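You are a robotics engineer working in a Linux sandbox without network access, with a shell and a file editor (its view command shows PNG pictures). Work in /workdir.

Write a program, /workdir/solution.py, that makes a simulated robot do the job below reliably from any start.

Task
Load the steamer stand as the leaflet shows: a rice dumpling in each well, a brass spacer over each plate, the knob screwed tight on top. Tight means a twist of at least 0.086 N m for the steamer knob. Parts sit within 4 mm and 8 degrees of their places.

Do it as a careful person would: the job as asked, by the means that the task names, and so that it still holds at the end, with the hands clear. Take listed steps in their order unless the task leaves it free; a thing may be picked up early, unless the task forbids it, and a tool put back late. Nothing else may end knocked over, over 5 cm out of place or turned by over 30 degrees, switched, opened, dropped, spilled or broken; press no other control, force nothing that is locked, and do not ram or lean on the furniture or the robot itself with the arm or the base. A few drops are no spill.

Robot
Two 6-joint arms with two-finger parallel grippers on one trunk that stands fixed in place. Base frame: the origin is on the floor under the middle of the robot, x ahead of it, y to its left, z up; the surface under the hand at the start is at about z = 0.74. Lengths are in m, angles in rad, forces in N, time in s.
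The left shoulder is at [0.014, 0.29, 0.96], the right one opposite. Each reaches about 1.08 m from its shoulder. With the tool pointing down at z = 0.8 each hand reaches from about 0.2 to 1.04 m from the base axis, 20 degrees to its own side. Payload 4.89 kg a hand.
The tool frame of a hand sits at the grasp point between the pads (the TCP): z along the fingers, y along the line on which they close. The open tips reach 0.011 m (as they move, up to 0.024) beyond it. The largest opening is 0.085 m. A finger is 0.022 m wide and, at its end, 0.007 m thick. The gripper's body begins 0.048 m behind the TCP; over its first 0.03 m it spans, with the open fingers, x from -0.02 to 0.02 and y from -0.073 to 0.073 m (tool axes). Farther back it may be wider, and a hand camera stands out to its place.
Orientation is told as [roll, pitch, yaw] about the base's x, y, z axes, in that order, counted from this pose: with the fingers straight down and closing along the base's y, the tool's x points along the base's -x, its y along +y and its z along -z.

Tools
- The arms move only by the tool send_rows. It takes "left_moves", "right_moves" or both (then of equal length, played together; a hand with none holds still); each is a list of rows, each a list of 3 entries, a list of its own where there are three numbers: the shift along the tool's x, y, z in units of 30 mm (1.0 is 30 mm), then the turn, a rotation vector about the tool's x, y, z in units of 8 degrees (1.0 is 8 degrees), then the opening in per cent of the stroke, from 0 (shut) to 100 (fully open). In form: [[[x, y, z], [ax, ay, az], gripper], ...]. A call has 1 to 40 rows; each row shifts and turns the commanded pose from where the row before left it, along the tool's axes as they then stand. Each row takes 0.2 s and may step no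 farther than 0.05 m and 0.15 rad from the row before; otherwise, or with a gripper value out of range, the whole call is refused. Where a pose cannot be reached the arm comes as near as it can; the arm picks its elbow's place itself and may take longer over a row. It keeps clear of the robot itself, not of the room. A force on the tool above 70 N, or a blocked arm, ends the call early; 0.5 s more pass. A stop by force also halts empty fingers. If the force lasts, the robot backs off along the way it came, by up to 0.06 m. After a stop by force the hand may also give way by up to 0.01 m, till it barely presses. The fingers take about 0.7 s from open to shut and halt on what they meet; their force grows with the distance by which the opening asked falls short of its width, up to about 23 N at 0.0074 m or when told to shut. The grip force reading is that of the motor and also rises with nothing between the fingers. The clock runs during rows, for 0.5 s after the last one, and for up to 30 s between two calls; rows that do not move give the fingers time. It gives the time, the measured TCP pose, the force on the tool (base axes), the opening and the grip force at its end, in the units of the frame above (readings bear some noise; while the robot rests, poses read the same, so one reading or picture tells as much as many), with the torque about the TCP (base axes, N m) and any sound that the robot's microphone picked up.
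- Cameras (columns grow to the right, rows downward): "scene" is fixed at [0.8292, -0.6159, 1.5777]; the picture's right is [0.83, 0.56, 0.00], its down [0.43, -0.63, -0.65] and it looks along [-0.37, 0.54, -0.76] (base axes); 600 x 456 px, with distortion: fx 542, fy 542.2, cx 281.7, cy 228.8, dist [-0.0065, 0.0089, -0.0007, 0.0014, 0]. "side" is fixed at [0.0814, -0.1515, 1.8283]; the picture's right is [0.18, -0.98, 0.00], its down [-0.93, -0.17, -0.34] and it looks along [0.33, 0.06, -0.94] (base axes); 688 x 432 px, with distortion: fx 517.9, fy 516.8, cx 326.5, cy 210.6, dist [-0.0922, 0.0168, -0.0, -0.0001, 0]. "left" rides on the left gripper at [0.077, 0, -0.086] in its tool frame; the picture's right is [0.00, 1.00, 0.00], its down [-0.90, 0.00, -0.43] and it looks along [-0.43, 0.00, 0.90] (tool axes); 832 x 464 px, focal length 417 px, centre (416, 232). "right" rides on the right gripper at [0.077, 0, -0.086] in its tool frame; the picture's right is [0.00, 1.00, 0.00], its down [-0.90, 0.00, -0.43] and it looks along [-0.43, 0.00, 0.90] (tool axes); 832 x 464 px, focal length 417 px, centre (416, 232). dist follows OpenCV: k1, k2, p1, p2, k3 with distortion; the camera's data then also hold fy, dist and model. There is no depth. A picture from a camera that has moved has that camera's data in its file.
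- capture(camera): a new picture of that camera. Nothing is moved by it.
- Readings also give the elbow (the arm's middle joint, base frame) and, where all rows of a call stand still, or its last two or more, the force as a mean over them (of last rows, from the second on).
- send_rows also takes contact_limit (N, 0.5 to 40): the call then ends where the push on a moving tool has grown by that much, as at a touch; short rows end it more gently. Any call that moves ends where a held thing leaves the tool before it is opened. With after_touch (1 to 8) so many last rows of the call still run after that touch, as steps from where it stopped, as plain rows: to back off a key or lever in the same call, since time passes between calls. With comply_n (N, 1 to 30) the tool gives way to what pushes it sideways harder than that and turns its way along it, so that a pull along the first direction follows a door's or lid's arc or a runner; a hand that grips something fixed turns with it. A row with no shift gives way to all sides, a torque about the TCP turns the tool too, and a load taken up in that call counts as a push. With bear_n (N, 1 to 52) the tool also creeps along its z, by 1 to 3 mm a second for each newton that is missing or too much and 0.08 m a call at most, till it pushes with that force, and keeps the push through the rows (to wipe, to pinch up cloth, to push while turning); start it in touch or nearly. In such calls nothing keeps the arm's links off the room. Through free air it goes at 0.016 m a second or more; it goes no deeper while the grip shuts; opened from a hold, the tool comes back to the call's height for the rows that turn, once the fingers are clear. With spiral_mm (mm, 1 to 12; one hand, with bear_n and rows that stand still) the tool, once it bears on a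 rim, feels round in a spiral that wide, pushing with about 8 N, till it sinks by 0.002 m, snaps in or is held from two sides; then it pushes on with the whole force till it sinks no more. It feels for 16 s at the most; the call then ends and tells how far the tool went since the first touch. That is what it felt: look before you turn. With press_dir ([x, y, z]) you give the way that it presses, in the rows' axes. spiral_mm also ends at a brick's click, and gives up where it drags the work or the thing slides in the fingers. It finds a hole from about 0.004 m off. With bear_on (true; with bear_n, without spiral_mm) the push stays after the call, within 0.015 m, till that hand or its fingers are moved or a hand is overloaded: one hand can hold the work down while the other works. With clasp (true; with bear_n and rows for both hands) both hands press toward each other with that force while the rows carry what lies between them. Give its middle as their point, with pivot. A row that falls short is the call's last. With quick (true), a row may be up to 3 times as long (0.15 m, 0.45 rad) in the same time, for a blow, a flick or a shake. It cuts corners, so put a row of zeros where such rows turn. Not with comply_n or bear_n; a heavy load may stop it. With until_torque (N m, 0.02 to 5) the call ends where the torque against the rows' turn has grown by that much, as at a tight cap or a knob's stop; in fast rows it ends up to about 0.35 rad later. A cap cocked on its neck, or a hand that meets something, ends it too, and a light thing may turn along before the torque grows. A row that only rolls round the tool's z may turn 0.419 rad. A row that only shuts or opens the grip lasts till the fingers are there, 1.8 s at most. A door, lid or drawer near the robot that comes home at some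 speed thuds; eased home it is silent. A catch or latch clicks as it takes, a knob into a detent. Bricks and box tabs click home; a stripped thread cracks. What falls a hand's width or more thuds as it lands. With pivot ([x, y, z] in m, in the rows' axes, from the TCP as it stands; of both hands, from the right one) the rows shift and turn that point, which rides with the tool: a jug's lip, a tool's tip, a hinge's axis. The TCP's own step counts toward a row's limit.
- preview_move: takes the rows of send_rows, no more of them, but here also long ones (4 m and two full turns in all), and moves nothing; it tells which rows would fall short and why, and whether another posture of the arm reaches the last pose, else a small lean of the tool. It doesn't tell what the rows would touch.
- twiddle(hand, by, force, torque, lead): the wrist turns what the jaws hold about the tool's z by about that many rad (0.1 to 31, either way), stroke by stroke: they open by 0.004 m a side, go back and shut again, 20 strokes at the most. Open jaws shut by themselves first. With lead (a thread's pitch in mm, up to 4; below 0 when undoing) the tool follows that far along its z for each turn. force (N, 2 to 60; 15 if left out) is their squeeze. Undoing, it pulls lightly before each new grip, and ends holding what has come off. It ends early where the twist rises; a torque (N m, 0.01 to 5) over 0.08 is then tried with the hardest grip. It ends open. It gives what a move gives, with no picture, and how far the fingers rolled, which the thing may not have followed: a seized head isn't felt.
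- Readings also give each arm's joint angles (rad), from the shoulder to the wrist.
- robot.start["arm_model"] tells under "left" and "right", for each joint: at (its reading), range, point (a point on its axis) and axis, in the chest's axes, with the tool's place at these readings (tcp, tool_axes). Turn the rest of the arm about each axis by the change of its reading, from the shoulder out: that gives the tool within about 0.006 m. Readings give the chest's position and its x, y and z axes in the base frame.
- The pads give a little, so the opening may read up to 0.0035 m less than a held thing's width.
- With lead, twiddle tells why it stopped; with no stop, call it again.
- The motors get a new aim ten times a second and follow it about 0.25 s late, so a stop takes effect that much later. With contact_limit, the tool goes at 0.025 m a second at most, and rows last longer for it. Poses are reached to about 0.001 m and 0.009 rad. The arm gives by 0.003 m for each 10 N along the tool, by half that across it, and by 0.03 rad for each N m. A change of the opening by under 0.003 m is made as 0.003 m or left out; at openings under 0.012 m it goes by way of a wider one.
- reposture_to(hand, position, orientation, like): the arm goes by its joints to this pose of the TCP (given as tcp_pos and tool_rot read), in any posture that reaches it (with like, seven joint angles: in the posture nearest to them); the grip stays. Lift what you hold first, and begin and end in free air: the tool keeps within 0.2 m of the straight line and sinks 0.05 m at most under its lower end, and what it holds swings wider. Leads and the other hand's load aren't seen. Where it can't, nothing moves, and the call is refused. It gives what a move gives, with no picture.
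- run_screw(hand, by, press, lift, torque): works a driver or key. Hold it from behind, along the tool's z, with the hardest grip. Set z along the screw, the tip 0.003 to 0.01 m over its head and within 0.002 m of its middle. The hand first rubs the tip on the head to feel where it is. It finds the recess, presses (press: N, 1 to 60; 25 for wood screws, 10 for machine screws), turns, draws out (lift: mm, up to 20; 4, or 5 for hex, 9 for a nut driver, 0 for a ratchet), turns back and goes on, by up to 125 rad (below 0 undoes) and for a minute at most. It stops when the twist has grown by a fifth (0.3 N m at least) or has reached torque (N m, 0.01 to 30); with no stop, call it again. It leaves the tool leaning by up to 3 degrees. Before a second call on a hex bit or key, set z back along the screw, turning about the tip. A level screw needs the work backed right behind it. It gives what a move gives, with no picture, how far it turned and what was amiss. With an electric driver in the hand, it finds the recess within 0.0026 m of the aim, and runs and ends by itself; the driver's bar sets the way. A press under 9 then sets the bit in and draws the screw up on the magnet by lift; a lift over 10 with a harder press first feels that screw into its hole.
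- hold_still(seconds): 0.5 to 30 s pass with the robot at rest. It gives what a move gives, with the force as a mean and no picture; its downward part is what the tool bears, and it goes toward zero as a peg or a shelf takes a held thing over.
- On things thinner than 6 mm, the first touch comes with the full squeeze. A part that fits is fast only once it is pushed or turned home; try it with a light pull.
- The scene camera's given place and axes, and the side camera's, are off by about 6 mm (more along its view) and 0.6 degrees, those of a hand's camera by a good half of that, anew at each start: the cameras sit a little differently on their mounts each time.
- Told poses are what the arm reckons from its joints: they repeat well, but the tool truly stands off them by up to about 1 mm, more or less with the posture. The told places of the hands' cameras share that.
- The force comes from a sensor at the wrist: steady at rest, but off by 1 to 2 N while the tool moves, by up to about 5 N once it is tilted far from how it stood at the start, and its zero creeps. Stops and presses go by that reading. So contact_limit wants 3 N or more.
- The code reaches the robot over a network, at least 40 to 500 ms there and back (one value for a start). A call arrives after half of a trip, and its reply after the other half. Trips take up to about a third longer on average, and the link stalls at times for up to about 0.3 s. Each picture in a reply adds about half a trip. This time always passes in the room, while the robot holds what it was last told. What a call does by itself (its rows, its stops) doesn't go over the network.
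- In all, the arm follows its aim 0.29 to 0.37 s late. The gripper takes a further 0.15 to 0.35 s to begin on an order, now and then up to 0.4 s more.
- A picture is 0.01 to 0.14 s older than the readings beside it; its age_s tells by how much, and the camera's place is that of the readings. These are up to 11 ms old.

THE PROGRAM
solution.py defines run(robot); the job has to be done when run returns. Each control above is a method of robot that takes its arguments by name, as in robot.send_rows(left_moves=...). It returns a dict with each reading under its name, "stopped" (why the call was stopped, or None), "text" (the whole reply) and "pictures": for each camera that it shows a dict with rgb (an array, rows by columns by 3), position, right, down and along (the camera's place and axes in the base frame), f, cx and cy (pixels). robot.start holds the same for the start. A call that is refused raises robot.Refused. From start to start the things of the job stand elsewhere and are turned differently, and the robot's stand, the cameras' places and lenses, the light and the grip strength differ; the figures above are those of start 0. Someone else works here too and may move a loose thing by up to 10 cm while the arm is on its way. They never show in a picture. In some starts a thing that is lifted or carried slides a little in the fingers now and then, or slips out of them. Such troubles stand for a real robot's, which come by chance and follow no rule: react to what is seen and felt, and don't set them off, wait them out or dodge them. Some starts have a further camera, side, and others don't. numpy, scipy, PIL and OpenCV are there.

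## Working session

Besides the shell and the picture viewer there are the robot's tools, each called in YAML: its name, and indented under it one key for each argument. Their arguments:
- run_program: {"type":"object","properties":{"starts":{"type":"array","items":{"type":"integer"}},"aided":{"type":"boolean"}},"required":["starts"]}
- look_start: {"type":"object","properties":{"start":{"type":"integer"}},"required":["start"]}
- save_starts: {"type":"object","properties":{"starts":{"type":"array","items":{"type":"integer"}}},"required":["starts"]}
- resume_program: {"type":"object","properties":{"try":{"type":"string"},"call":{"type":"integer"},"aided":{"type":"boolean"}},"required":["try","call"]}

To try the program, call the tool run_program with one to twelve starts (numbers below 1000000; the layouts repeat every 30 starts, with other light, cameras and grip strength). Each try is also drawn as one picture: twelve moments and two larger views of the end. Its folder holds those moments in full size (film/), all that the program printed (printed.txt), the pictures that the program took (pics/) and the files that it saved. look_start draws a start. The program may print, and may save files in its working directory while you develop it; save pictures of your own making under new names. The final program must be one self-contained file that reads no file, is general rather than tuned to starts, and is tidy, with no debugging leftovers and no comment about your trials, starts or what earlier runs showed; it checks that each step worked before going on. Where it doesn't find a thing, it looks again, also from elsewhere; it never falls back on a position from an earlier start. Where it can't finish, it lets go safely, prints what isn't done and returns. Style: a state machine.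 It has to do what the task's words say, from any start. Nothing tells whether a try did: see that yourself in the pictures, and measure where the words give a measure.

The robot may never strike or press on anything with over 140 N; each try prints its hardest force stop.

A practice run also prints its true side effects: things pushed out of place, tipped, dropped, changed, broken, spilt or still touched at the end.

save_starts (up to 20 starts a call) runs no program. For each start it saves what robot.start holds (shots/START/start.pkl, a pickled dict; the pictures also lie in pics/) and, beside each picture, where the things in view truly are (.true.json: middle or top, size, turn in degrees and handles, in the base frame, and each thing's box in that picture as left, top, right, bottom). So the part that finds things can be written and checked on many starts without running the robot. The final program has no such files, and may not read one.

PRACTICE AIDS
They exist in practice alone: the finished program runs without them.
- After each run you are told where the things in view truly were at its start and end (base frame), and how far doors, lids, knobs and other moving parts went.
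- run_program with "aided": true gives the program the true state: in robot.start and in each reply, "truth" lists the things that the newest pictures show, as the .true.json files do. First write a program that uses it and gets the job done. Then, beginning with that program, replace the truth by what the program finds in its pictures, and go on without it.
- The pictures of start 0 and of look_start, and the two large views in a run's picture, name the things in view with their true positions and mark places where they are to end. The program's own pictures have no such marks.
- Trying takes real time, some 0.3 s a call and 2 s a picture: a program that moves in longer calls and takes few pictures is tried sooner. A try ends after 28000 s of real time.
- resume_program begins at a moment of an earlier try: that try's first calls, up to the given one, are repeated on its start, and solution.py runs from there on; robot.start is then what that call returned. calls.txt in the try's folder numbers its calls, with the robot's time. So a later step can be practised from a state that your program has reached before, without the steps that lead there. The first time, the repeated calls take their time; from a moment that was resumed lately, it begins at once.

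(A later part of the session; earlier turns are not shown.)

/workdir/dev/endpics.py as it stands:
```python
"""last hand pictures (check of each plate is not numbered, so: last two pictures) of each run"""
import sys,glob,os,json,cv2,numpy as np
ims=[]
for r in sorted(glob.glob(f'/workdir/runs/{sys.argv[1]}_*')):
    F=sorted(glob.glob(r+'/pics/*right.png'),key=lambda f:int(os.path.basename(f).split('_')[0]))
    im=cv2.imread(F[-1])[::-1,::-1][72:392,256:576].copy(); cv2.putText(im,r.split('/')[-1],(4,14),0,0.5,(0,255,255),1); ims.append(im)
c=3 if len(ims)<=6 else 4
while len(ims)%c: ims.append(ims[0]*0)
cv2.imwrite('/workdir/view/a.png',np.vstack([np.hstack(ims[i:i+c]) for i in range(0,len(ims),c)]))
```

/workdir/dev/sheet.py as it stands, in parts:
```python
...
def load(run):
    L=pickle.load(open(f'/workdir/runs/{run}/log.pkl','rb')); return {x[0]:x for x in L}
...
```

run_program:
  starts: [412,414,415,432,433,434]

```text
start 412: the program ran to its end; ended at 894 s after 521 calls; force stops 0; side effects: none; picture: runs/046_start412/film.png
truly, at the start (base frame, m): steamer stand middle [0.453, 0.048, 0.819], turned -77.0 degrees; steamer plate middle [0.324, 0.424, 0.762], turned -88.0 degrees; rice dumpling middle [0.37, -0.103, 0.761], turned 90.0 degrees; rice dumpling middle [0.37, -0.175, 0.761], turned 127.0 degrees; rice dumpling middle [0.361, -0.267, 0.761], turned 104.0 degrees; brass spacer middle [0.283, -0.145, 0.753], turned -119.0 degrees; steamer plate middle [0.331, 0.254, 0.762], turned -68.0 degrees; rice dumpling middle [0.449, -0.072, 0.761], turned 34.0 degrees; rice dumpling middle [0.439, -0.175, 0.761], turned 127.0 degrees; rice dumpling middle [0.439, -0.247, 0.761], turned 164.0 degrees; brass spacer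 middle [0.293, -0.186, 0.753], turned -108.0 degrees; steamer plate middle [0.489, 0.345, 0.762], turned -48.0 degrees; rice dumpling middle [0.508, -0.103, 0.761], turned 90.0 degrees; rice dumpling middle [0.508, -0.175, 0.761], turned 127.0 degrees; rice dumpling middle [0.518, -0.28, 0.762], turned 61.0 degrees; brass spacer middle [0.233, -0.155, 0.749], turned -82.0 degrees
truly, at the end (base frame, m): steamer stand middle [0.452, 0.045, 0.819], turned -77.0 degrees; steamer plate middle [0.452, 0.045, 0.858], turned 123.0 degrees; rice dumpling middle [0.49, 0.026, 0.772], turned -168.0 degrees; rice dumpling middle [0.416, 0.022, 0.772], turned 137.0 degrees; rice dumpling middle [0.49, 0.025, 0.864], turned 29.0 degrees; brass spacer middle [0.452, 0.045, 0.835], turned 171.0 degrees; steamer plate middle [0.452, 0.045, 0.812], turned -177.0 degrees; rice dumpling middle [0.45, 0.087, 0.864], turned 48.0 degrees; rice dumpling middle [0.488, 0.068, 0.818], turned 139.0 degrees; rice dumpling middle [0.45, 0.088, 0.772], turned 78.0 degrees; brass spacer middle [0.452, 0.045, 0.789], turned -24.0 degrees; steamer plate middle [0.452, 0.045, 0.766], turned -118.0 degrees; rice dumpling middle [0.414, 0.064, 0.818], turned 66.0 degrees; rice dumpling middle [0.455, 0.002, 0.818], turned -127.0 degrees; rice dumpling middle [0.416, 0.021, 0.864], turned 94.0 degrees; brass spacer middle [0.452, 0.045, 0.881], turned 153.0 degrees
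plate 1: done
dumplings on plate 1: the part is not where it was
dumplings on plate 1: done
spacer 1: done
check of plate 1: done
plate 2: done
dumplings on plate 2: done
spacer 2: done
check of plate 2: done
plate 3: done
dumplings on plate 3: done
spacer 3: done
check of plate 3: done
knob: it is first set on a free spot of the tray
knob: done
last check: done
The steamer stand is loaded; the knob was tightened with 0.17 N m.

start 414: the program ran to its end; ended at 908 s after 487 calls; force stops 0; side effects: none; picture: runs/046_start414/film.png
truly, at the start (base frame, m): steamer stand middle [0.522, 0.1, 0.819], turned 98.0 degrees; steamer plate middle [0.368, 0.461, 0.762], turned -88.0 degrees; rice dumpling middle [0.425, -0.033, 0.761], turned -62.0 degrees; rice dumpling middle [0.42, -0.125, 0.761], turned 127.0 degrees; rice dumpling middle [0.426, -0.206, 0.761], turned -10.0 degrees; brass spacer middle [0.311, -0.066, 0.753], turned 88.0 degrees; steamer plate middle [0.373, 0.291, 0.762], turned -68.0 degrees; rice dumpling middle [0.489, -0.053, 0.761], turned 90.0 degrees; rice dumpling middle [0.489, -0.125, 0.761], turned 127.0 degrees; rice dumpling middle [0.489, -0.197, 0.761], turned 164.0 degrees; brass spacer middle [0.28, -0.119, 0.749], turned 25.0 degrees; steamer plate middle [0.533, 0.38, 0.762], turned -48.0 degrees; rice dumpling middle [0.562, -0.026, 0.761], turned 75.0 degrees; rice dumpling middle [0.574, -0.128, 0.761], turned 36.0 degrees; rice dumpling middle [0.558, -0.197, 0.761], turned 164.0 degrees; brass spacer middle [0.342, -0.149, 0.753], turned 90.0 degrees
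truly, at the end (base frame, m): steamer stand middle [0.522, 0.102, 0.819], turned 94.0 degrees; steamer plate middle [0.522, 0.102, 0.812], turned -65.0 degrees; rice dumpling middle [0.526, 0.144, 0.864], turned -68.0 degrees; rice dumpling middle [0.561, 0.12, 0.818], turned 140.0 degrees; rice dumpling middle [0.487, 0.127, 0.818], turned -64.0 degrees; brass spacer middle [0.523, 0.102, 0.881], turned -57.0 degrees; steamer plate middle [0.523, 0.102, 0.858], turned -124.0 degrees; rice dumpling middle [0.519, 0.06, 0.818], turned 125.0 degrees; rice dumpling middle [0.558, 0.078, 0.772], turned -127.0 degrees; rice dumpling middle [0.527, 0.146, 0.772], turned 83.0 degrees; brass spacer middle [0.522, 0.102, 0.835], turned -112.0 degrees; steamer plate middle [0.523, 0.102, 0.766], turned -124.0 degrees; rice dumpling middle [0.558, 0.078, 0.864], turned -49.0 degrees; rice dumpling middle [0.484, 0.083, 0.864], turned 62.0 degrees; rice dumpling middle [0.484, 0.083, 0.772], turned -170.0 degrees; brass spacer middle [0.522, 0.101, 0.789], turned 126.0 degrees
plate 1: done
dumplings on plate 1: done
spacer 1: done
check of plate 1: done
plate 2: done
dumplings on plate 2: stopped in row 1 (right hand): the held thing left the tool
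dumplings on plate 2: done
spacer 2: done
check of plate 2: done
plate 3: done
dumplings on plate 3: done
spacer 3: done
check of plate 3: done
knob: done
last check: done
The steamer stand is loaded; the knob was tightened with 0.18 N m.

start 415: the program ran to its end; ended at 918 s after 550 calls; force stops 0; side effects: none; picture: runs/046_start415/film.png
truly, at the start (base frame, m): steamer stand middle [0.502, -0.012, 0.819], turned -97.0 degrees; steamer plate middle [0.367, 0.366, 0.762], turned -90.0 degrees; rice dumpling middle [0.426, -0.135, 0.761], turned -154.0 degrees; rice dumpling middle [0.42, -0.225, 0.761], turned 127.0 degrees; rice dumpling middle [0.42, -0.297, 0.761], turned 164.0 degrees; brass spacer middle [0.342, -0.141, 0.753], turned 90.0 degrees; steamer plate middle [0.367, 0.196, 0.762], turned -70.0 degrees; rice dumpling middle [0.489, -0.153, 0.761], turned 90.0 degrees; rice dumpling middle [0.489, -0.225, 0.761], turned 127.0 degrees; rice dumpling middle [0.489, -0.297, 0.761], turned 164.0 degrees; brass spacer middle [0.342, -0.195, 0.753], turned 90.0 degrees; steamer plate middle [0.529, 0.282, 0.762], turned -50.0 degrees; rice dumpling middle [0.56, -0.136, 0.761], turned -156.0 degrees; rice dumpling middle [0.558, -0.225, 0.761], turned 127.0 degrees; rice dumpling middle [0.558, -0.297, 0.761], turned 164.0 degrees; brass spacer middle [0.368, -0.233, 0.753], turned -76.0 degrees
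truly, at the end (base frame, m): steamer stand middle [0.504, -0.013, 0.819], turned -98.0 degrees; steamer plate middle [0.504, -0.013, 0.812], turned -65.0 degrees; rice dumpling middle [0.539, -0.036, 0.864], turned 122.0 degrees; rice dumpling middle [0.467, -0.032, 0.772], turned 143.0 degrees; rice dumpling middle [0.466, -0.032, 0.864], turned -168.0 degrees; brass spacer middle [0.504, -0.013, 0.835], turned -5.0 degrees; steamer plate middle [0.504, -0.013, 0.858], turned -123.0 degrees; rice dumpling middle [0.469, 0.011, 0.818], turned 34.0 degrees; rice dumpling middle [0.543, 0.005, 0.818], turned 142.0 degrees; rice dumpling middle [0.507, 0.03, 0.772], turned 81.0 degrees; brass spacer middle [0.504, -0.013, 0.881], turned 106.0 degrees; steamer plate middle [0.504, -0.013, 0.766], turned -123.0 degrees; rice dumpling middle [0.507, 0.029, 0.864], turned 160.0 degrees; rice dumpling middle [0.501, -0.056, 0.818], turned 180.0 degrees; rice dumpling middle [0.54, -0.036, 0.772], turned -58.0 degrees; brass spacer middle [0.504, -0.014, 0.789], turned 1.0 degrees
plate 1: done
dumplings on plate 1: done
spacer 1: the fingers do not hold the part
spacer 1: it is not seen in its place
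spacer 1: done
check of plate 1: done
plate 2: done
dumplings on plate 2: done
spacer 2: done
check of plate 2: done
plate 3: done
dumplings on plate 3: done
spacer 3: done
check of plate 3: done
knob: it is first set on a free spot of the tray
knob: done
last check: done
The steamer stand is loaded; the knob was tightened with 0.18 N m.

start 432: the program ran to its end; ended at 966 s after 495 calls; force stops 0; side effects: none; picture: runs/046_start432/film.png
truly, at the start (base frame, m): steamer stand middle [0.485, 0.053, 0.819], turned -83.0 degrees; steamer plate middle [0.402, 0.411, 0.762], turned -87.0 degrees; rice dumpling middle [0.47, -0.103, 0.761], turned 90.0 degrees; rice dumpling middle [0.47, -0.175, 0.761], turned 127.0 degrees; rice dumpling middle [0.464, -0.278, 0.761], turned 7.0 degrees; brass spacer middle [0.365, -0.136, 0.753], turned 11.0 degrees; steamer plate middle [0.412, 0.241, 0.762], turned -67.0 degrees; rice dumpling middle [0.539, -0.103, 0.761], turned 90.0 degrees; rice dumpling middle [0.563, -0.175, 0.761], turned 22.0 degrees; rice dumpling middle [0.544, -0.259, 0.761], turned -111.0 degrees; brass spacer middle [0.405, -0.152, 0.753], turned -69.0 degrees; steamer plate middle [0.608, 0.407, 0.762], turned 101.0 degrees; rice dumpling middle [0.608, -0.103, 0.761], turned 90.0 degrees; rice dumpling middle [0.63, -0.187, 0.761], turned -62.0 degrees; rice dumpling middle [0.614, -0.268, 0.761], turned 127.0 degrees; brass spacer middle [0.392, -0.199, 0.753], turned 90.0 degrees
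truly, at the end (base frame, m): steamer stand middle [0.486, 0.055, 0.819], turned -86.0 degrees; steamer plate middle [0.486, 0.055, 0.858], turned -121.0 degrees; rice dumpling middle [0.523, 0.075, 0.818], turned 98.0 degrees; rice dumpling middle [0.483, 0.013, 0.818], turned -176.0 degrees; rice dumpling middle [0.487, 0.097, 0.864], turned -15.0 degrees; brass spacer middle [0.486, 0.055, 0.881], turned 61.0 degrees; steamer plate middle [0.486, 0.056, 0.766], turned -122.0 degrees; rice dumpling middle [0.448, 0.036, 0.772], turned 112.0 degrees; rice dumpling middle [0.523, 0.033, 0.772], turned 142.0 degrees; rice dumpling middle [0.448, 0.034, 0.864], turned -139.0 degrees; brass spacer middle [0.485, 0.055, 0.835], turned -52.0 degrees; steamer plate middle [0.485, 0.056, 0.812], turned 58.0 degrees; rice dumpling middle [0.487, 0.099, 0.772], turned 0.0 degrees; rice dumpling middle [0.449, 0.079, 0.818], turned -72.0 degrees; rice dumpling middle [0.522, 0.033, 0.864], turned 27.0 degrees; brass spacer middle [0.485, 0.055, 0.789], turned 148.0 degrees
plate 1: done
dumplings on plate 1: done
spacer 1: done
check of plate 1: done
plate 2: done
dumplings on plate 2: done
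spacer 2: done
check of plate 2: done
plate 3: done
dumplings on plate 3: done
spacer 3: done
check of plate 3: done
knob: done
last check: done
The steamer stand is loaded; the knob was tightened with 0.16 N m.

start 433: the program ran to its end; ended at 1052 s after 578 calls; force stops 0; side effects: none; picture: runs/046_start433/film.png
truly, at the start (base frame, m): steamer stand middle [0.794, 0.033, 0.819], turned -96.0 degrees; steamer plate middle [0.726, 0.415, 0.762], turned -88.0 degrees; rice dumpling middle [0.77, -0.103, 0.761], turned 90.0 degrees; rice dumpling middle [0.77, -0.175, 0.761], turned 127.0 degrees; rice dumpling middle [0.77, -0.247, 0.761], turned 164.0 degrees; brass spacer middle [0.692, -0.091, 0.753], turned 90.0 degrees; steamer plate middle [0.731, 0.245, 0.762], turned -68.0 degrees; rice dumpling middle [0.839, -0.103, 0.761], turned 90.0 degrees; rice dumpling middle [0.839, -0.175, 0.761], turned 127.0 degrees; rice dumpling middle [0.841, -0.264, 0.761], turned -134.0 degrees; brass spacer middle [0.692, -0.145, 0.753], turned 90.0 degrees; steamer plate middle [0.89, 0.335, 0.762], turned -48.0 degrees; rice dumpling middle [0.908, -0.103, 0.761], turned 90.0 degrees; rice dumpling middle [0.908, -0.175, 0.761], turned 127.0 degrees; rice dumpling middle [0.908, -0.247, 0.761], turned 164.0 degrees; brass spacer middle [0.692, -0.199, 0.753], turned 90.0 degrees
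truly, at the end (base frame, m): steamer stand middle [0.747, 0.032, 0.819], turned -96.0 degrees; steamer plate middle [0.746, 0.032, 0.858], turned -118.0 degrees; rice dumpling middle [0.745, 0.074, 0.864], turned 60.0 degrees; rice dumpling middle [0.71, 0.008, 0.772], turned 140.0 degrees; rice dumpling middle [0.71, 0.008, 0.864], turned -172.0 degrees; brass spacer middle [0.746, 0.032, 0.789], turned 111.0 degrees; steamer plate middle [0.746, 0.031, 0.812], turned -58.0 degrees; rice dumpling middle [0.748, -0.012, 0.818], turned 151.0 degrees; rice dumpling middle [0.745, 0.075, 0.772], turned 56.0 degrees; rice dumpling middle [0.784, 0.011, 0.864], turned 150.0 degrees; brass spacer middle [0.746, 0.032, 0.835], turned 121.0 degrees; steamer plate middle [0.746, 0.032, 0.766], turned -117.0 degrees; rice dumpling middle [0.785, 0.012, 0.772], turned -148.0 degrees; rice dumpling middle [0.782, 0.054, 0.818], turned 139.0 degrees; rice dumpling middle [0.709, 0.051, 0.818], turned 158.0 degrees; brass spacer middle [0.746, 0.032, 0.881], turned 91.0 degrees
plate 1: the stand is first brought nearer
plate 1: done
dumplings on plate 1: done
spacer 1: done
check of plate 1: done
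plate 2: done
dumplings on plate 2: done
spacer 2: done
check of plate 2: done
plate 3: done
dumplings on plate 3: done
spacer 3: done
check of plate 3: done
knob: done
last check: done
The steamer stand is loaded; the knob was tightened with 0.17 N m.

start 434: the program ran to its end; ended at 892 s after 470 calls; force stops 0; side effects: none; picture: runs/046_start434/film.png
truly, at the start (base frame, m): steamer stand middle [0.422, 0.051, 0.819], turned -107.0 degrees; steamer plate middle [0.365, 0.423, 0.762], turned -91.0 degrees; rice dumpling middle [0.42, -0.103, 0.761], turned 90.0 degrees; rice dumpling middle [0.42, -0.175, 0.761], turned 127.0 degrees; rice dumpling middle [0.428, -0.253, 0.761], turned -99.0 degrees; brass spacer middle [0.342, -0.091, 0.753], turned 90.0 degrees; steamer plate middle [0.361, 0.253, 0.762], turned -71.0 degrees; rice dumpling middle [0.484, -0.075, 0.761], turned -24.0 degrees; rice dumpling middle [0.489, -0.175, 0.761], turned 127.0 degrees; rice dumpling middle [0.489, -0.267, 0.761], turned 164.0 degrees; brass spacer middle [0.342, -0.145, 0.753], turned 90.0 degrees; steamer plate middle [0.525, 0.335, 0.762], turned -51.0 degrees; rice dumpling middle [0.558, -0.103, 0.761], turned 90.0 degrees; rice dumpling middle [0.558, -0.175, 0.761], turned 127.0 degrees; rice dumpling middle [0.571, -0.281, 0.762], turned 169.0 degrees; brass spacer middle [0.342, -0.199, 0.753], turned 90.0 degrees
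truly, at the end (base frame, m): steamer stand middle [0.425, 0.051, 0.819], turned -109.0 degrees; steamer plate middle [0.425, 0.051, 0.858], turned 121.0 degrees; rice dumpling middle [0.388, 0.073, 0.818], turned 48.0 degrees; rice dumpling middle [0.462, 0.072, 0.818], turned 144.0 degrees; rice dumpling middle [0.424, 0.008, 0.818], turned -31.0 degrees; brass spacer middle [0.425, 0.051, 0.789], turned 103.0 degrees; steamer plate middle [0.425, 0.051, 0.812], turned 179.0 degrees; rice dumpling middle [0.462, 0.03, 0.864], turned -114.0 degrees; rice dumpling middle [0.424, 0.093, 0.772], turned 41.0 degrees; rice dumpling middle [0.388, 0.03, 0.864], turned 135.0 degrees; brass spacer middle [0.425, 0.051, 0.881], turned 129.0 degrees; steamer plate middle [0.425, 0.051, 0.766], turned -120.0 degrees; rice dumpling middle [0.388, 0.03, 0.772], turned 111.0 degrees; rice dumpling middle [0.464, 0.03, 0.772], turned -107.0 degrees; rice dumpling middle [0.425, 0.093, 0.864], turned -121.0 degrees; brass spacer middle [0.425, 0.051, 0.835], turned 153.0 degrees
plate 1: done
dumplings on plate 1: done
spacer 1: done
check of plate 1: done
plate 2: done
dumplings on plate 2: done
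spacer 2: done
check of plate 2: done
plate 3: done
dumplings on plate 3: done
spacer 3: done
check of plate 3: done
knob: done
last check: done
The steamer stand is loaded; the knob was tightened with 0.16 N m.
```

```bash
cd /workdir; cat dev/endjudge.py | head -30; python3 dev/endjudge.py <<'E'
412: st 0.452 0.045 0.819 -77; p 0.452 0.045 0.858 123; d 0.49 0.026 0.772 0; d 0.416 0.022 0.772 0; d 0.49 0.025 0.864 0; s 0.452 0.045 0.835 0; p 0.452 0.045 0.812 -177; d 0.45 0.087 0.864 0; d 0.488 0.068 0.818 0; d 0.45 0.088 0.772 0; s 0.452 0.045 0.789 0; p 0.452 0.045 0.766 -118; d 0.414 0.064 0.818 0; d 0.455 0.002 0.818 0; d 0.416 0.021 0.864 0; s 0.452 0.045 0.881 0
414: st 0.522 0.102 0.819 94; p 0.522 0.102 0.812 -65; d 0.526 0.144 0.864 0; d 0.561 0.12 0.818 0; d 0.487 0.127 0.818 0; s 0.523 0.102 0.881 0; p 0.523 0.102 0.858 -124; d 0.519 0.06 0.818 0; d 0.558 0.078 0.772 0; d 0.527 0.146 0.772 0; s 0.522 0.102 0.835 0; p 0.523 0.102 0.766 -124; d 0.558 0.078 0.864 0; d 0.484 0.083 0.864 0; d 0.484 0.083 0.772 0; s 0.522 0.101 0.789 0
415: st 0.504 -0.013 0.819 -98; p 0.504 -0.013 0.812 -65; d 0.539 -0.036 0.864 0; d 0.467 -0.032 0.772 0; d 0.466 -0.032 0.864 0; s 0.504 -0.013 0.835 0; p 0.504 -0.013 0.858 -123; d 0.469 0.011 0.818 0; d 0.543 0.005 0.818 0; d 0.507 0.03 0.772 0; s 0.504 -0.013 0.881 0; p 0.504 -0.013 0.766 -123; d 0.507 0.029 0.864 0; d 0.501 -0.056 0.818 0; d 0.54 -0.036 0.772 0; s 0.504 -0.014 0.789 0
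432: st 0.486 0.055 0.819 -86; p 0.486 0.055 0.858 -121; d 0.523 0.075 0.818 0; d 0.483 0.013 0.818 0; d 0.487 0.097 0.864 0; s 0.486 0.055 0.881 0; p 0.486 0.056 0.766 -122; d 0.448 0.036 0.772 0; d 0.523 0.033 0.772 0; d 0.448 0.034 0.864 0; s 0.485 0.055 0.835 0; p 0.485 0.056 0.812 58; d 0.487 0.099 0.772 0; d 0.449 0.079 0.818 0; d 0.522 0.033 0.864 0; s 0.485 0.055 0.789 0
433: st 0.747 0.032 0.819 -96; p 0.746 0.032 0.858 -118; d 0.745 0.074 0.864 0; d 0.71 0.008 0.772 0; d 0.71 0.008 0.864 0; s 0.746 0.032 0.789 0; p 0.746 0.031 0.812 -58; d 0.748 -0.012 0.818 0; d 0.745 0.075 0.772 0; d 0.784 0.011 0.864 0; s 0.746 0.032 0.835 0; p 0.746 0.032 0.766 -117; d 0.785 0.012 0.772 0; d 0.782 0.054 0.818 0; d 0.709 0.051 0.818 0; s 0.746 0.032 0.881 0
434: st 0.425 0.051 0.819 -109; p 0.425 0.051 0.858 121; d 0.388 0.073 0.818 0; d 0.462 0.072 0.818 0; d 0.424 0.008 0.818 0; s 0.425 0.051 0.789 0; p 0.425 0.051 0.812 179; d 0.462 0.03 0.864 0; d 0.424 0.093 0.772 0; d 0.388 0.03 0.864 0; s 0.425 0.051 0.881 0; p 0.425 0.051 0.766 -120; d 0.388 0.03 0.772 0; d 0.464 0.03 0.772 0; d 0.425 0.093 0.864 0; s 0.425 0.051 0.835 0
E
python3 dev/endpics.py 046; python3 -c "
import pickle,numpy as np,glob
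for s in (13,0):
    f=glob.glob(f'/workdir/shots/{s}/start.pkl')
    if f: print(s,pickle.load(open(f[0],'rb'))['arm_model']['right']['point'][0])
"
```

```text
"""usage: endjudge.py < pasted 'start N' + end-truth text"""
import sys,re,math
import numpy as np
wrap=lambda a,p:(a+p/2)%p-p/2
for line in sys.stdin:
    if ':' not in line: continue
    name,rest=line.split(':',1)
    T={}
    for k,x,y,z,t in re.findall(r'(\w+) \[?([-\d.]+),? ([-\d.]+),? ([-\d.]+)\]? ([-\d.]+)',rest): T.setdefault(k,[]).append(np.array([float(x),float(y),float(z),float(t)]))
    c=T['st'][0]; P=sorted(T['p'],key=lambda p:p[2])
    W=np.array([[p[0]+.0425*math.cos(math.radians(p[3]+90+120*k)),p[1]+.0425*math.sin(math.radians(p[3]+90+120*k)),p[2]+.0060] for p in P for k in range(3)])
    off=[np.linalg.norm(W-d[:3],axis=1) for d in T['d']]
    print(name,'plates',[(float(p[2]),int(wrap(p[3]-P[0][3]-60*k,120))) for k,p in enumerate(P)],'wells filled',len({int(o.argmin()) for o in off}),'worst dumpling %.1f mm'%(1000*max(o.min() for o in off)),
      'spacers',sorted(float(s[2]) for s in T.get('s',[])),'worst off-axis %.1f'%(1000*max(np.hypot(*(s-c)[:2]) for s in P+T.get('s',[]))),'knob',[float(k[2]) for k in T.get('k',[])])
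412 plates [(0.766, 0), (0.812, 1), (0.858, 1)] wells filled 9 worst dumpling 1.1 mm spacers [0.789, 0.835, 0.881] worst off-axis 0.0 knob []
414 plates [(0.766, 0), (0.812, -1), (0.858, 0)] wells filled 9 worst dumpling 1.9 mm spacers [0.789, 0.835, 0.881] worst off-axis 1.0 knob []
415 plates [(0.766, 0), (0.812, -2), (0.858, 0)] wells filled 9 worst dumpling 1.0 mm spacers [0.789, 0.835, 0.881] worst off-axis 1.0 knob []
432 plates [(0.766, 0), (0.812, 0), (0.858, 1)] wells filled 9 worst dumpling 1.1 mm spacers [0.789, 0.835, 0.881] worst off-axis 1.4 knob []
433 plates [(0.766, 0), (0.812, -1), (0.858, -1)] wells filled 9 worst dumpling 1.5 mm spacers [0.789, 0.835, 0.881] worst off-axis 1.4 knob []
434 plates [(0.766, 0), (0.812, -1), (0.858, 1)] wells filled 9 worst dumpling 2.2 mm spacers [0.789, 0.835, 0.881] worst off-axis 0.0 knob []
13 [0.06, -0.42, 0.0]
0 [0.06, -0.42, 0.0]
```

View /workdir/view/a.png

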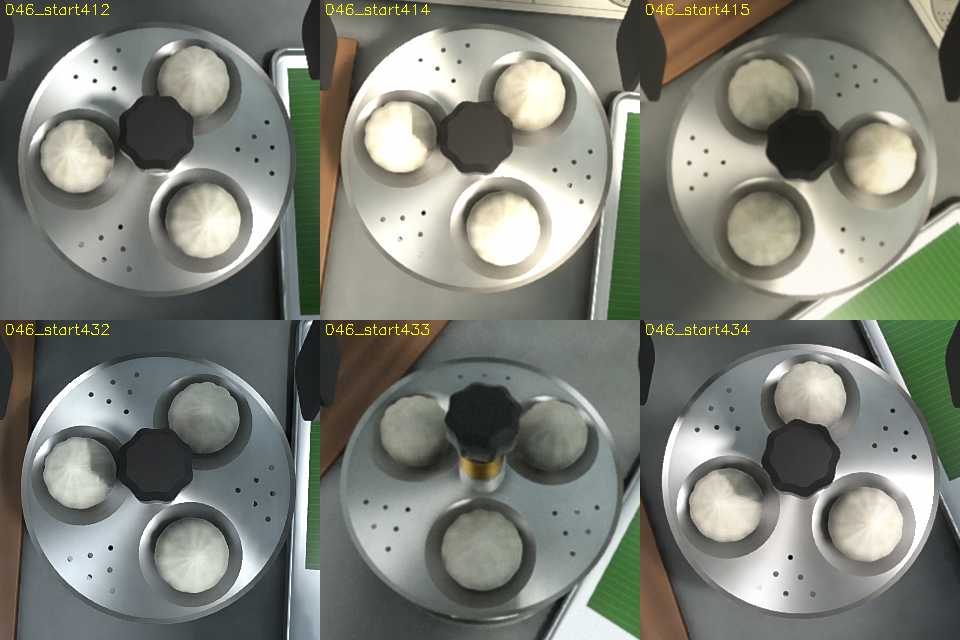

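```bash
cd /workdir && cmp solution.py dev/sol_clean_046.py && echo same && wc -l solution.py && cat dev/endjudge.py && cat dev/endpics.py && ls
```

```text
same
1948 solution.py
"""usage: endjudge.py < pasted 'start N' + end-truth text"""
import sys,re,math
import numpy as np
wrap=lambda a,p:(a+p/2)%p-p/2
for line in sys.stdin:
    if ':' not in line: continue
    name,rest=line.split(':',1)
    T={}
    for k,x,y,z,t in re.findall(r'(\w+) \[?([-\d.]+),? ([-\d.]+),? ([-\d.]+)\]? ([-\d.]+)',rest): T.setdefault(k,[]).append(np.array([float(x),float(y),float(z),float(t)]))
    c=T['st'][0]; P=sorted(T['p'],key=lambda p:p[2])
    W=np.array([[p[0]+.0425*math.cos(math.radians(p[3]+90+120*k)),p[1]+.0425*math.sin(math.radians(p[3]+90+120*k)),p[2]+.0060] for p in P for k in range(3)])
    off=[np.linalg.norm(W-d[:3],axis=1) for d in T['d']]
    print(name,'plates',[(float(p[2]),int(wrap(p[3]-P[0][3]-60*k,120))) for k,p in enumerate(P)],'wells filled',len({int(o.argmin()) for o in off}),'worst dumpling %.1f mm'%(1000*max(o.min() for o in off)),
      'spacers',sorted(float(s[2]) for s in T.get('s',[])),'worst off-axis %.1f'%(1000*max(np.hypot(*(s-c)[:2]) for s in P+T.get('s',[]))),'knob',[float(k[2]) for k in T.get('k',[])])
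"""last hand pictures (check of each plate is not numbered, so: last two pictures) of each run"""
import sys,glob,os,json,cv2,numpy as np
ims=[]
for r in sorted(glob.glob(f'/workdir/runs/{sys.argv[1]}_*')):
    F=sorted(glob.glob(r+'/pics/*right.png'),key=lambda f:int(os.path.basename(f).split('_')[0]))
    im=cv2.imread(F[-1])[::-1,::-1][72:392,256:576].copy(); cv2.putText(im,r.split('/')[-1],(4,14),0,0.5,(0,255,255),1); ims.append(im)
c=3 if len(ims)<=6 else 4
while len(ims)%c: ims.append(ims[0]*0)
cv2.imwrite('/workdir/view/a.png',np.vstack([np.hstack(ims[i:i+c]) for i in range(0,len(ims),c)]))
dev
pics
runs
shots
solution.py
src
start0
view
```

run_program:
  starts: [445,446,447,448,449,450]

```text
start 445: the program ran to its end; ended at 993 s after 512 calls; force stops 0; side effects: none; picture: runs/047_start445/film.png
truly, at the start (base frame, m): steamer stand middle [0.502, -0.012, 0.819], turned -97.0 degrees; steamer plate middle [0.367, 0.366, 0.762], turned -90.0 degrees; rice dumpling middle [0.426, -0.135, 0.761], turned -154.0 degrees; rice dumpling middle [0.42, -0.225, 0.761], turned 127.0 degrees; rice dumpling middle [0.42, -0.297, 0.761], turned 164.0 degrees; brass spacer middle [0.342, -0.141, 0.753], turned 90.0 degrees; steamer plate middle [0.367, 0.196, 0.762], turned -70.0 degrees; rice dumpling middle [0.489, -0.153, 0.761], turned 90.0 degrees; rice dumpling middle [0.489, -0.225, 0.761], turned 127.0 degrees; rice dumpling middle [0.489, -0.297, 0.761], turned 164.0 degrees; brass spacer middle [0.342, -0.195, 0.753], turned 90.0 degrees; steamer plate middle [0.529, 0.282, 0.762], turned -50.0 degrees; rice dumpling middle [0.56, -0.136, 0.761], turned -156.0 degrees; rice dumpling middle [0.558, -0.225, 0.761],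 turned 127.0 degrees; rice dumpling middle [0.558, -0.297, 0.761], turned 164.0 degrees; brass spacer middle [0.368, -0.233, 0.753], turned -76.0 degrees
truly, at the end (base frame, m): steamer stand middle [0.501, -0.013, 0.819], turned -98.0 degrees; steamer plate middle [0.5, -0.012, 0.812], turned -179.0 degrees; rice dumpling middle [0.537, -0.032, 0.864], turned 127.0 degrees; rice dumpling middle [0.464, -0.034, 0.772], turned 148.0 degrees; rice dumpling middle [0.537, 0.009, 0.818], turned -165.0 degrees; brass spacer middle [0.501, -0.012, 0.881], turned 152.0 degrees; steamer plate middle [0.5, -0.012, 0.858], turned -118.0 degrees; rice dumpling middle [0.464, -0.034, 0.864], turned 80.0 degrees; rice dumpling middle [0.463, 0.009, 0.818], turned 109.0 degrees; rice dumpling middle [0.538, -0.033, 0.772], turned -64.0 degrees; brass spacer middle [0.5, -0.012, 0.789], turned 152.0 degrees; steamer plate middle [0.501, -0.012, 0.766], turned -119.0 degrees; rice dumpling middle [0.5, 0.031, 0.864], turned 166.0 degrees; rice dumpling middle [0.501, -0.055, 0.818], turned -173.0 degrees; rice dumpling middle [0.5, 0.031, 0.772], turned 95.0 degrees; brass spacer middle [0.5, -0.013, 0.835], turned -5.0 degrees
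plate 1: done
dumplings on plate 1: done
spacer 1: done
check of plate 1: done
plate 2: done
dumplings on plate 2: done
spacer 2: done
check of plate 2: done
plate 3: done
dumplings on plate 3: done
spacer 3: done
check of plate 3: done
knob: it is first set on a free spot of the tray
knob: done
last check: done
The steamer stand is loaded; the knob was tightened with 0.17 N m.

start 446: the program ran to its end; ended at 870 s after 499 calls; force stops 0; side effects: none; picture: runs/047_start446/film.png
truly, at the start (base frame, m): steamer stand middle [0.377, 0.045, 0.819], turned -17.0 degrees; steamer plate middle [0.309, 0.408, 0.762], turned -87.0 degrees; rice dumpling middle [0.378, -0.11, 0.761], turned 88.0 degrees; rice dumpling middle [0.37, -0.175, 0.761], turned 127.0 degrees; rice dumpling middle [0.385, -0.279, 0.761], turned -1.0 degrees; brass spacer middle [0.31, -0.077, 0.753], turned -108.0 degrees; steamer plate middle [0.319, 0.238, 0.762], turned -67.0 degrees; rice dumpling middle [0.439, -0.103, 0.761], turned 90.0 degrees; rice dumpling middle [0.439, -0.175, 0.761], turned 127.0 degrees; rice dumpling middle [0.439, -0.247, 0.761], turned 164.0 degrees; brass spacer middle [0.27, -0.138, 0.753], turned -88.0 degrees; steamer plate middle [0.476, 0.332, 0.762], turned -47.0 degrees; rice dumpling middle [0.508, -0.103, 0.761], turned 90.0 degrees; rice dumpling middle [0.508, -0.175, 0.761], turned 127.0 degrees; rice dumpling middle [0.537, -0.281, 0.762], turned 166.0 degrees; brass spacer middle [0.292, -0.199, 0.753], turned 90.0 degrees
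truly, at the end (base frame, m): steamer stand middle [0.377, 0.044, 0.819], turned -18.0 degrees; steamer plate middle [0.377, 0.044, 0.858], turned 123.0 degrees; rice dumpling middle [0.376, 0.087, 0.772], turned -20.0 degrees; rice dumpling middle [0.415, 0.024, 0.772], turned -113.0 degrees; rice dumpling middle [0.416, 0.025, 0.864], turned -97.0 degrees; brass spacer middle [0.377, 0.043, 0.789], turned -150.0 degrees; steamer plate middle [0.377, 0.044, 0.812], turned -177.0 degrees; rice dumpling middle [0.379, 0.002, 0.818], turned 145.0 degrees; rice dumpling middle [0.339, 0.062, 0.818], turned 95.0 degrees; rice dumpling middle [0.342, 0.021, 0.864], turned -162.0 degrees; brass spacer middle [0.377, 0.044, 0.881], turned 156.0 degrees; steamer plate middle [0.377, 0.044, 0.766], turned -118.0 degrees; rice dumpling middle [0.342, 0.021, 0.772], turned 114.0 degrees; rice dumpling middle [0.413, 0.067, 0.818], turned 159.0 degrees; rice dumpling middle [0.375, 0.086, 0.864], turned -130.0 degrees; brass spacer middle [0.377, 0.044, 0.835], turned -176.0 degrees
plate 1: done
dumplings on plate 1: done
spacer 1: done
check of plate 1: done
plate 2: done
dumplings on plate 2: done
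spacer 2: done
check of plate 2: done
plate 3: done
dumplings on plate 3: done
spacer 3: done
check of plate 3: done
knob: done
last check: done
The steamer stand is loaded; the knob was tightened with 0.17 N m.

start 447: the program ran to its end; ended at 1060 s after 525 calls; force stops 0; side effects: none; picture: runs/047_start447/film.png
truly, at the start (base frame, m): steamer stand middle [0.408, -0.004, 0.819], turned -176.0 degrees; steamer plate middle [0.314, 0.362, 0.762], turned -93.0 degrees; rice dumpling middle [0.37, -0.153, 0.761], turned 90.0 degrees; rice dumpling middle [0.37, -0.225, 0.761], turned 127.0 degrees; rice dumpling middle [0.37, -0.297, 0.761], turned 164.0 degrees; brass spacer middle [0.313, -0.129, 0.753], turned -41.0 degrees; steamer plate middle [0.305, 0.192, 0.762], turned -73.0 degrees; rice dumpling middle [0.439, -0.153, 0.761], turned 90.0 degrees; rice dumpling middle [0.439, -0.225, 0.761], turned 127.0 degrees; rice dumpling middle [0.439, -0.297, 0.761], turned 164.0 degrees; brass spacer middle [0.26, -0.141, 0.753], turned -112.0 degrees; steamer plate middle [0.471, 0.269, 0.762], turned -53.0 degrees; rice dumpling middle [0.532, -0.129, 0.761], turned -4.0 degrees; rice dumpling middle [0.508, -0.225, 0.761], turned 127.0 degrees; rice dumpling middle [0.508, -0.297, 0.761], turned 164.0 degrees; brass spacer middle [0.323, -0.172, 0.753], turned 170.0 degrees
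truly, at the end (base frame, m): steamer stand middle [0.409, -0.01, 0.819], turned -179.0 degrees; steamer plate middle [0.409, -0.011, 0.858], turned 117.0 degrees; rice dumpling middle [0.406, -0.053, 0.818], turned 137.0 degrees; rice dumpling middle [0.372, -0.031, 0.772], turned 143.0 degrees; rice dumpling middle [0.411, 0.032, 0.864], turned -57.0 degrees; brass spacer middle [0.409, -0.01, 0.789], turned 62.0 degrees; steamer plate middle [0.409, -0.011, 0.812], turned 177.0 degrees; rice dumpling middle [0.371, -0.03, 0.864], turned 77.0 degrees; rice dumpling middle [0.445, -0.034, 0.772], turned -103.0 degrees; rice dumpling middle [0.446, 0.008, 0.818], turned -159.0 degrees; brass spacer middle [0.409, -0.01, 0.881], turned 105.0 degrees; steamer plate middle [0.409, -0.011, 0.766], turned -122.0 degrees; rice dumpling middle [0.444, -0.033, 0.864], turned -37.0 degrees; rice dumpling middle [0.373, 0.013, 0.818], turned 103.0 degrees; rice dumpling middle [0.41, 0.032, 0.772], turned 92.0 degrees; brass spacer middle [0.409, -0.01, 0.835], turned -133.0 degrees
plate 1: done
dumplings on plate 1: done
spacer 1: done
check of plate 1: done
plate 2: done
dumplings on plate 2: the part is not where it was
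dumplings on plate 2: done
spacer 2: done
check of plate 2: done
plate 3: done
dumplings on plate 3: done
spacer 3: done
check of plate 3: done
knob: it is first set on a free spot of the tray
knob: done
last check: done
The steamer stand is loaded; the knob was tightened with 0.17 N m.

start 448: the program ran to its end; ended at 900 s after 533 calls; force stops 0; side effects: none; picture: runs/047_start448/film.png
truly, at the start (base frame, m): steamer stand middle [0.441, 0.048, 0.819], turned -83.0 degrees; steamer plate middle [0.314, 0.4, 0.762], turned -89.0 degrees; rice dumpling middle [0.37, -0.103, 0.761], turned 90.0 degrees; rice dumpling middle [0.353, -0.161, 0.761], turned -99.0 degrees; rice dumpling middle [0.37, -0.247, 0.761], turned 164.0 degrees; brass spacer middle [0.283, -0.083, 0.753], turned 173.0 degrees; steamer plate middle [0.316, 0.23, 0.762], turned -69.0 degrees; rice dumpling middle [0.439, -0.103, 0.761], turned 90.0 degrees; rice dumpling middle [0.439, -0.175, 0.761], turned 127.0 degrees; rice dumpling middle [0.469, -0.241, 0.761], turned -177.0 degrees; brass spacer middle [0.292, -0.145, 0.753], turned 90.0 degrees; steamer plate middle [0.477, 0.317, 0.762], turned -49.0 degrees; rice dumpling middle [0.508, -0.103, 0.761], turned 90.0 degrees; rice dumpling middle [0.508, -0.175, 0.761], turned 127.0 degrees; rice dumpling middle [0.524, -0.26, 0.761], turned 12.0 degrees; brass spacer middle [0.292, -0.199, 0.753], turned 90.0 degrees
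truly, at the end (base frame, m): steamer stand middle [0.442, 0.05, 0.819], turned -85.0 degrees; steamer plate middle [0.442, 0.051, 0.858], turned -121.0 degrees; rice dumpling middle [0.479, 0.029, 0.772], turned -171.0 degrees; rice dumpling middle [0.405, 0.031, 0.772], turned -80.0 degrees; rice dumpling middle [0.479, 0.072, 0.818], turned -167.0 degrees; brass spacer middle [0.442, 0.051, 0.881], turned 106.0 degrees; steamer plate middle [0.442, 0.051, 0.812], turned 179.0 degrees; rice dumpling middle [0.443, 0.094, 0.772], turned 2.0 degrees; rice dumpling middle [0.406, 0.073, 0.818], turned 96.0 degrees; rice dumpling middle [0.442, 0.008, 0.818], turned -119.0 degrees; brass spacer middle [0.442, 0.05, 0.835], turned 180.0 degrees; steamer plate middle [0.442, 0.051, 0.766], turned -121.0 degrees; rice dumpling middle [0.405, 0.03, 0.864], turned 60.0 degrees; rice dumpling middle [0.443, 0.093, 0.864], turned -175.0 degrees; rice dumpling middle [0.479, 0.029, 0.864], turned 2.0 degrees; brass spacer middle [0.442, 0.051, 0.789], turned 179.0 degrees
plate 1: done
dumplings on plate 1: the part is not where it was
dumplings on plate 1: done
spacer 1: done
check of plate 1: done
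plate 2: done
dumplings on plate 2: done
spacer 2: done
check of plate 2: done
plate 3: stopped in row 9 (left hand): the held thing left the tool
plate 3: it is not seen in its place
plate 3: done
dumplings on plate 3: done
spacer 3: done
check of plate 3: done
knob: it is first set on a free spot of the tray
knob: done
last check: done
The steamer stand is loaded; the knob was tightened with 0.17 N m.

start 449: the program ran to its end; ended at 1025 s after 526 calls; force stops 0; side effects: none; picture: runs/047_start449/film.png
truly, at the start (base frame, m): steamer stand middle [0.503, -0.05, 0.819], turned -93.0 degrees; steamer plate middle [0.37, 0.328, 0.762], turned -96.0 degrees; rice dumpling middle [0.42, -0.203, 0.761], turned 90.0 degrees; rice dumpling middle [0.42, -0.275, 0.761], turned 127.0 degrees; rice dumpling middle [0.429, -0.368, 0.761], turned -96.0 degrees; brass spacer middle [0.319, -0.201, 0.753], turned -156.0 degrees; steamer plate middle [0.353, 0.158, 0.762], turned -76.0 degrees; rice dumpling middle [0.489, -0.203, 0.761], turned 90.0 degrees; rice dumpling middle [0.501, -0.257, 0.761], turned -76.0 degrees; rice dumpling middle [0.489, -0.347, 0.761], turned 164.0 degrees; brass spacer middle [0.342, -0.245, 0.753], turned 90.0 degrees; steamer plate middle [0.523, 0.227, 0.762], turned -56.0 degrees; rice dumpling middle [0.583, -0.182, 0.761], turned 106.0 degrees; rice dumpling middle [0.582, -0.261, 0.761], turned -156.0 degrees; rice dumpling middle [0.579, -0.364, 0.761], turned -159.0 degrees; brass spacer middle [0.282, -0.285, 0.749], turned -39.0 degrees
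truly, at the end (base frame, m): steamer stand middle [0.502, -0.048, 0.819], turned -94.0 degrees; steamer plate middle [0.503, -0.049, 0.858], turned 118.0 degrees; rice dumpling middle [0.504, -0.005, 0.772], turned -4.0 degrees; rice dumpling middle [0.539, -0.071, 0.772], turned -106.0 degrees; rice dumpling middle [0.464, -0.067, 0.864], turned 16.0 degrees; brass spacer middle [0.502, -0.048, 0.835], turned -89.0 degrees; steamer plate middle [0.503, -0.048, 0.766], turned -122.0 degrees; rice dumpling middle [0.501, -0.091, 0.818], turned 145.0 degrees; rice dumpling middle [0.467, -0.026, 0.818], turned -58.0 degrees; rice dumpling middle [0.465, -0.068, 0.772], turned -156.0 degrees; brass spacer middle [0.502, -0.048, 0.789], turned 168.0 degrees; steamer plate middle [0.502, -0.048, 0.812], turned -62.0 degrees; rice dumpling middle [0.538, -0.072, 0.864], turned 84.0 degrees; rice dumpling middle [0.54, -0.029, 0.818], turned -129.0 degrees; rice dumpling middle [0.504, -0.007, 0.864], turned -81.0 degrees; brass spacer middle [0.502, -0.048, 0.881], turned -31.0 degrees
plate 1: done
dumplings on plate 1: stopped in row 1 (right hand): the held thing left the tool
dumplings on plate 1: done
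spacer 1: done
check of plate 1: done
plate 2: done
dumplings on plate 2: done
spacer 2: done
check of plate 2: done
plate 3: done
dumplings on plate 3: done
spacer 3: it is first set on a free spot of the tray
spacer 3: done
check of plate 3: done
knob: done
last check: done
The steamer stand is loaded; the knob was tightened with 0.19 N m.

start 450: the program ran to its end; ended at 892 s after 488 calls; force stops 0; side effects: none; picture: runs/047_start450/film.png
truly, at the start (base frame, m): steamer stand middle [0.45, 0.025, 0.819], turned -78.0 degrees; steamer plate middle [0.38, 0.379, 0.762], turned -93.0 degrees; rice dumpling middle [0.393, -0.126, 0.761], turned -34.0 degrees; rice dumpling middle [0.423, -0.21, 0.761], turned 42.0 degrees; rice dumpling middle [0.42, -0.297, 0.761], turned 164.0 degrees; brass spacer middle [0.319, -0.126, 0.753], turned 49.0 degrees; steamer plate middle [0.372, 0.209, 0.762], turned -73.0 degrees; rice dumpling middle [0.476, -0.134, 0.761], turned 70.0 degrees; rice dumpling middle [0.513, -0.228, 0.761], turned -139.0 degrees; rice dumpling middle [0.489, -0.297, 0.761], turned 164.0 degrees; brass spacer middle [0.336, -0.209, 0.753], turned -153.0 degrees; steamer plate middle [0.538, 0.287, 0.762], turned -53.0 degrees; rice dumpling middle [0.558, -0.153, 0.761], turned 90.0 degrees; rice dumpling middle [0.581, -0.257, 0.761], turned -99.0 degrees; rice dumpling middle [0.557, -0.32, 0.761], turned 120.0 degrees; brass spacer middle [0.342, -0.249, 0.753], turned 90.0 degrees
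truly, at the end (base frame, m): steamer stand middle [0.451, 0.024, 0.819], turned -79.0 degrees; steamer plate middle [0.451, 0.024, 0.812], turned 179.0 degrees; rice dumpling middle [0.487, 0.002, 0.864], turned -135.0 degrees; rice dumpling middle [0.412, 0.004, 0.772], turned 72.0 degrees; rice dumpling middle [0.452, 0.067, 0.772], turned 96.0 degrees; brass spacer middle [0.451, 0.023, 0.835], turned 138.0 degrees; steamer plate middle [0.45, 0.023, 0.858], turned -121.0 degrees; rice dumpling middle [0.413, 0.004, 0.864], turned 39.0 degrees; rice dumpling middle [0.488, 0.045, 0.818], turned -112.0 degrees; rice dumpling middle [0.488, 0.002, 0.772], turned -67.0 degrees; brass spacer middle [0.451, 0.024, 0.789], turned -63.0 degrees; steamer plate middle [0.451, 0.024, 0.766], turned -122.0 degrees; rice dumpling middle [0.45, -0.018, 0.818], turned 145.0 degrees; rice dumpling middle [0.415, 0.046, 0.818], turned -112.0 degrees; rice dumpling middle [0.452, 0.066, 0.864], turned -94.0 degrees; brass spacer middle [0.451, 0.023, 0.881], turned -179.0 degrees
plate 1: done
dumplings on plate 1: done
spacer 1: done
check of plate 1: done
plate 2: done
dumplings on plate 2: done
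spacer 2: done
check of plate 2: done
plate 3: done
dumplings on plate 3: done
spacer 3: done
check of plate 3: done
knob: done
last check: done
The steamer stand is loaded; the knob was tightened with 0.17 N m.
```

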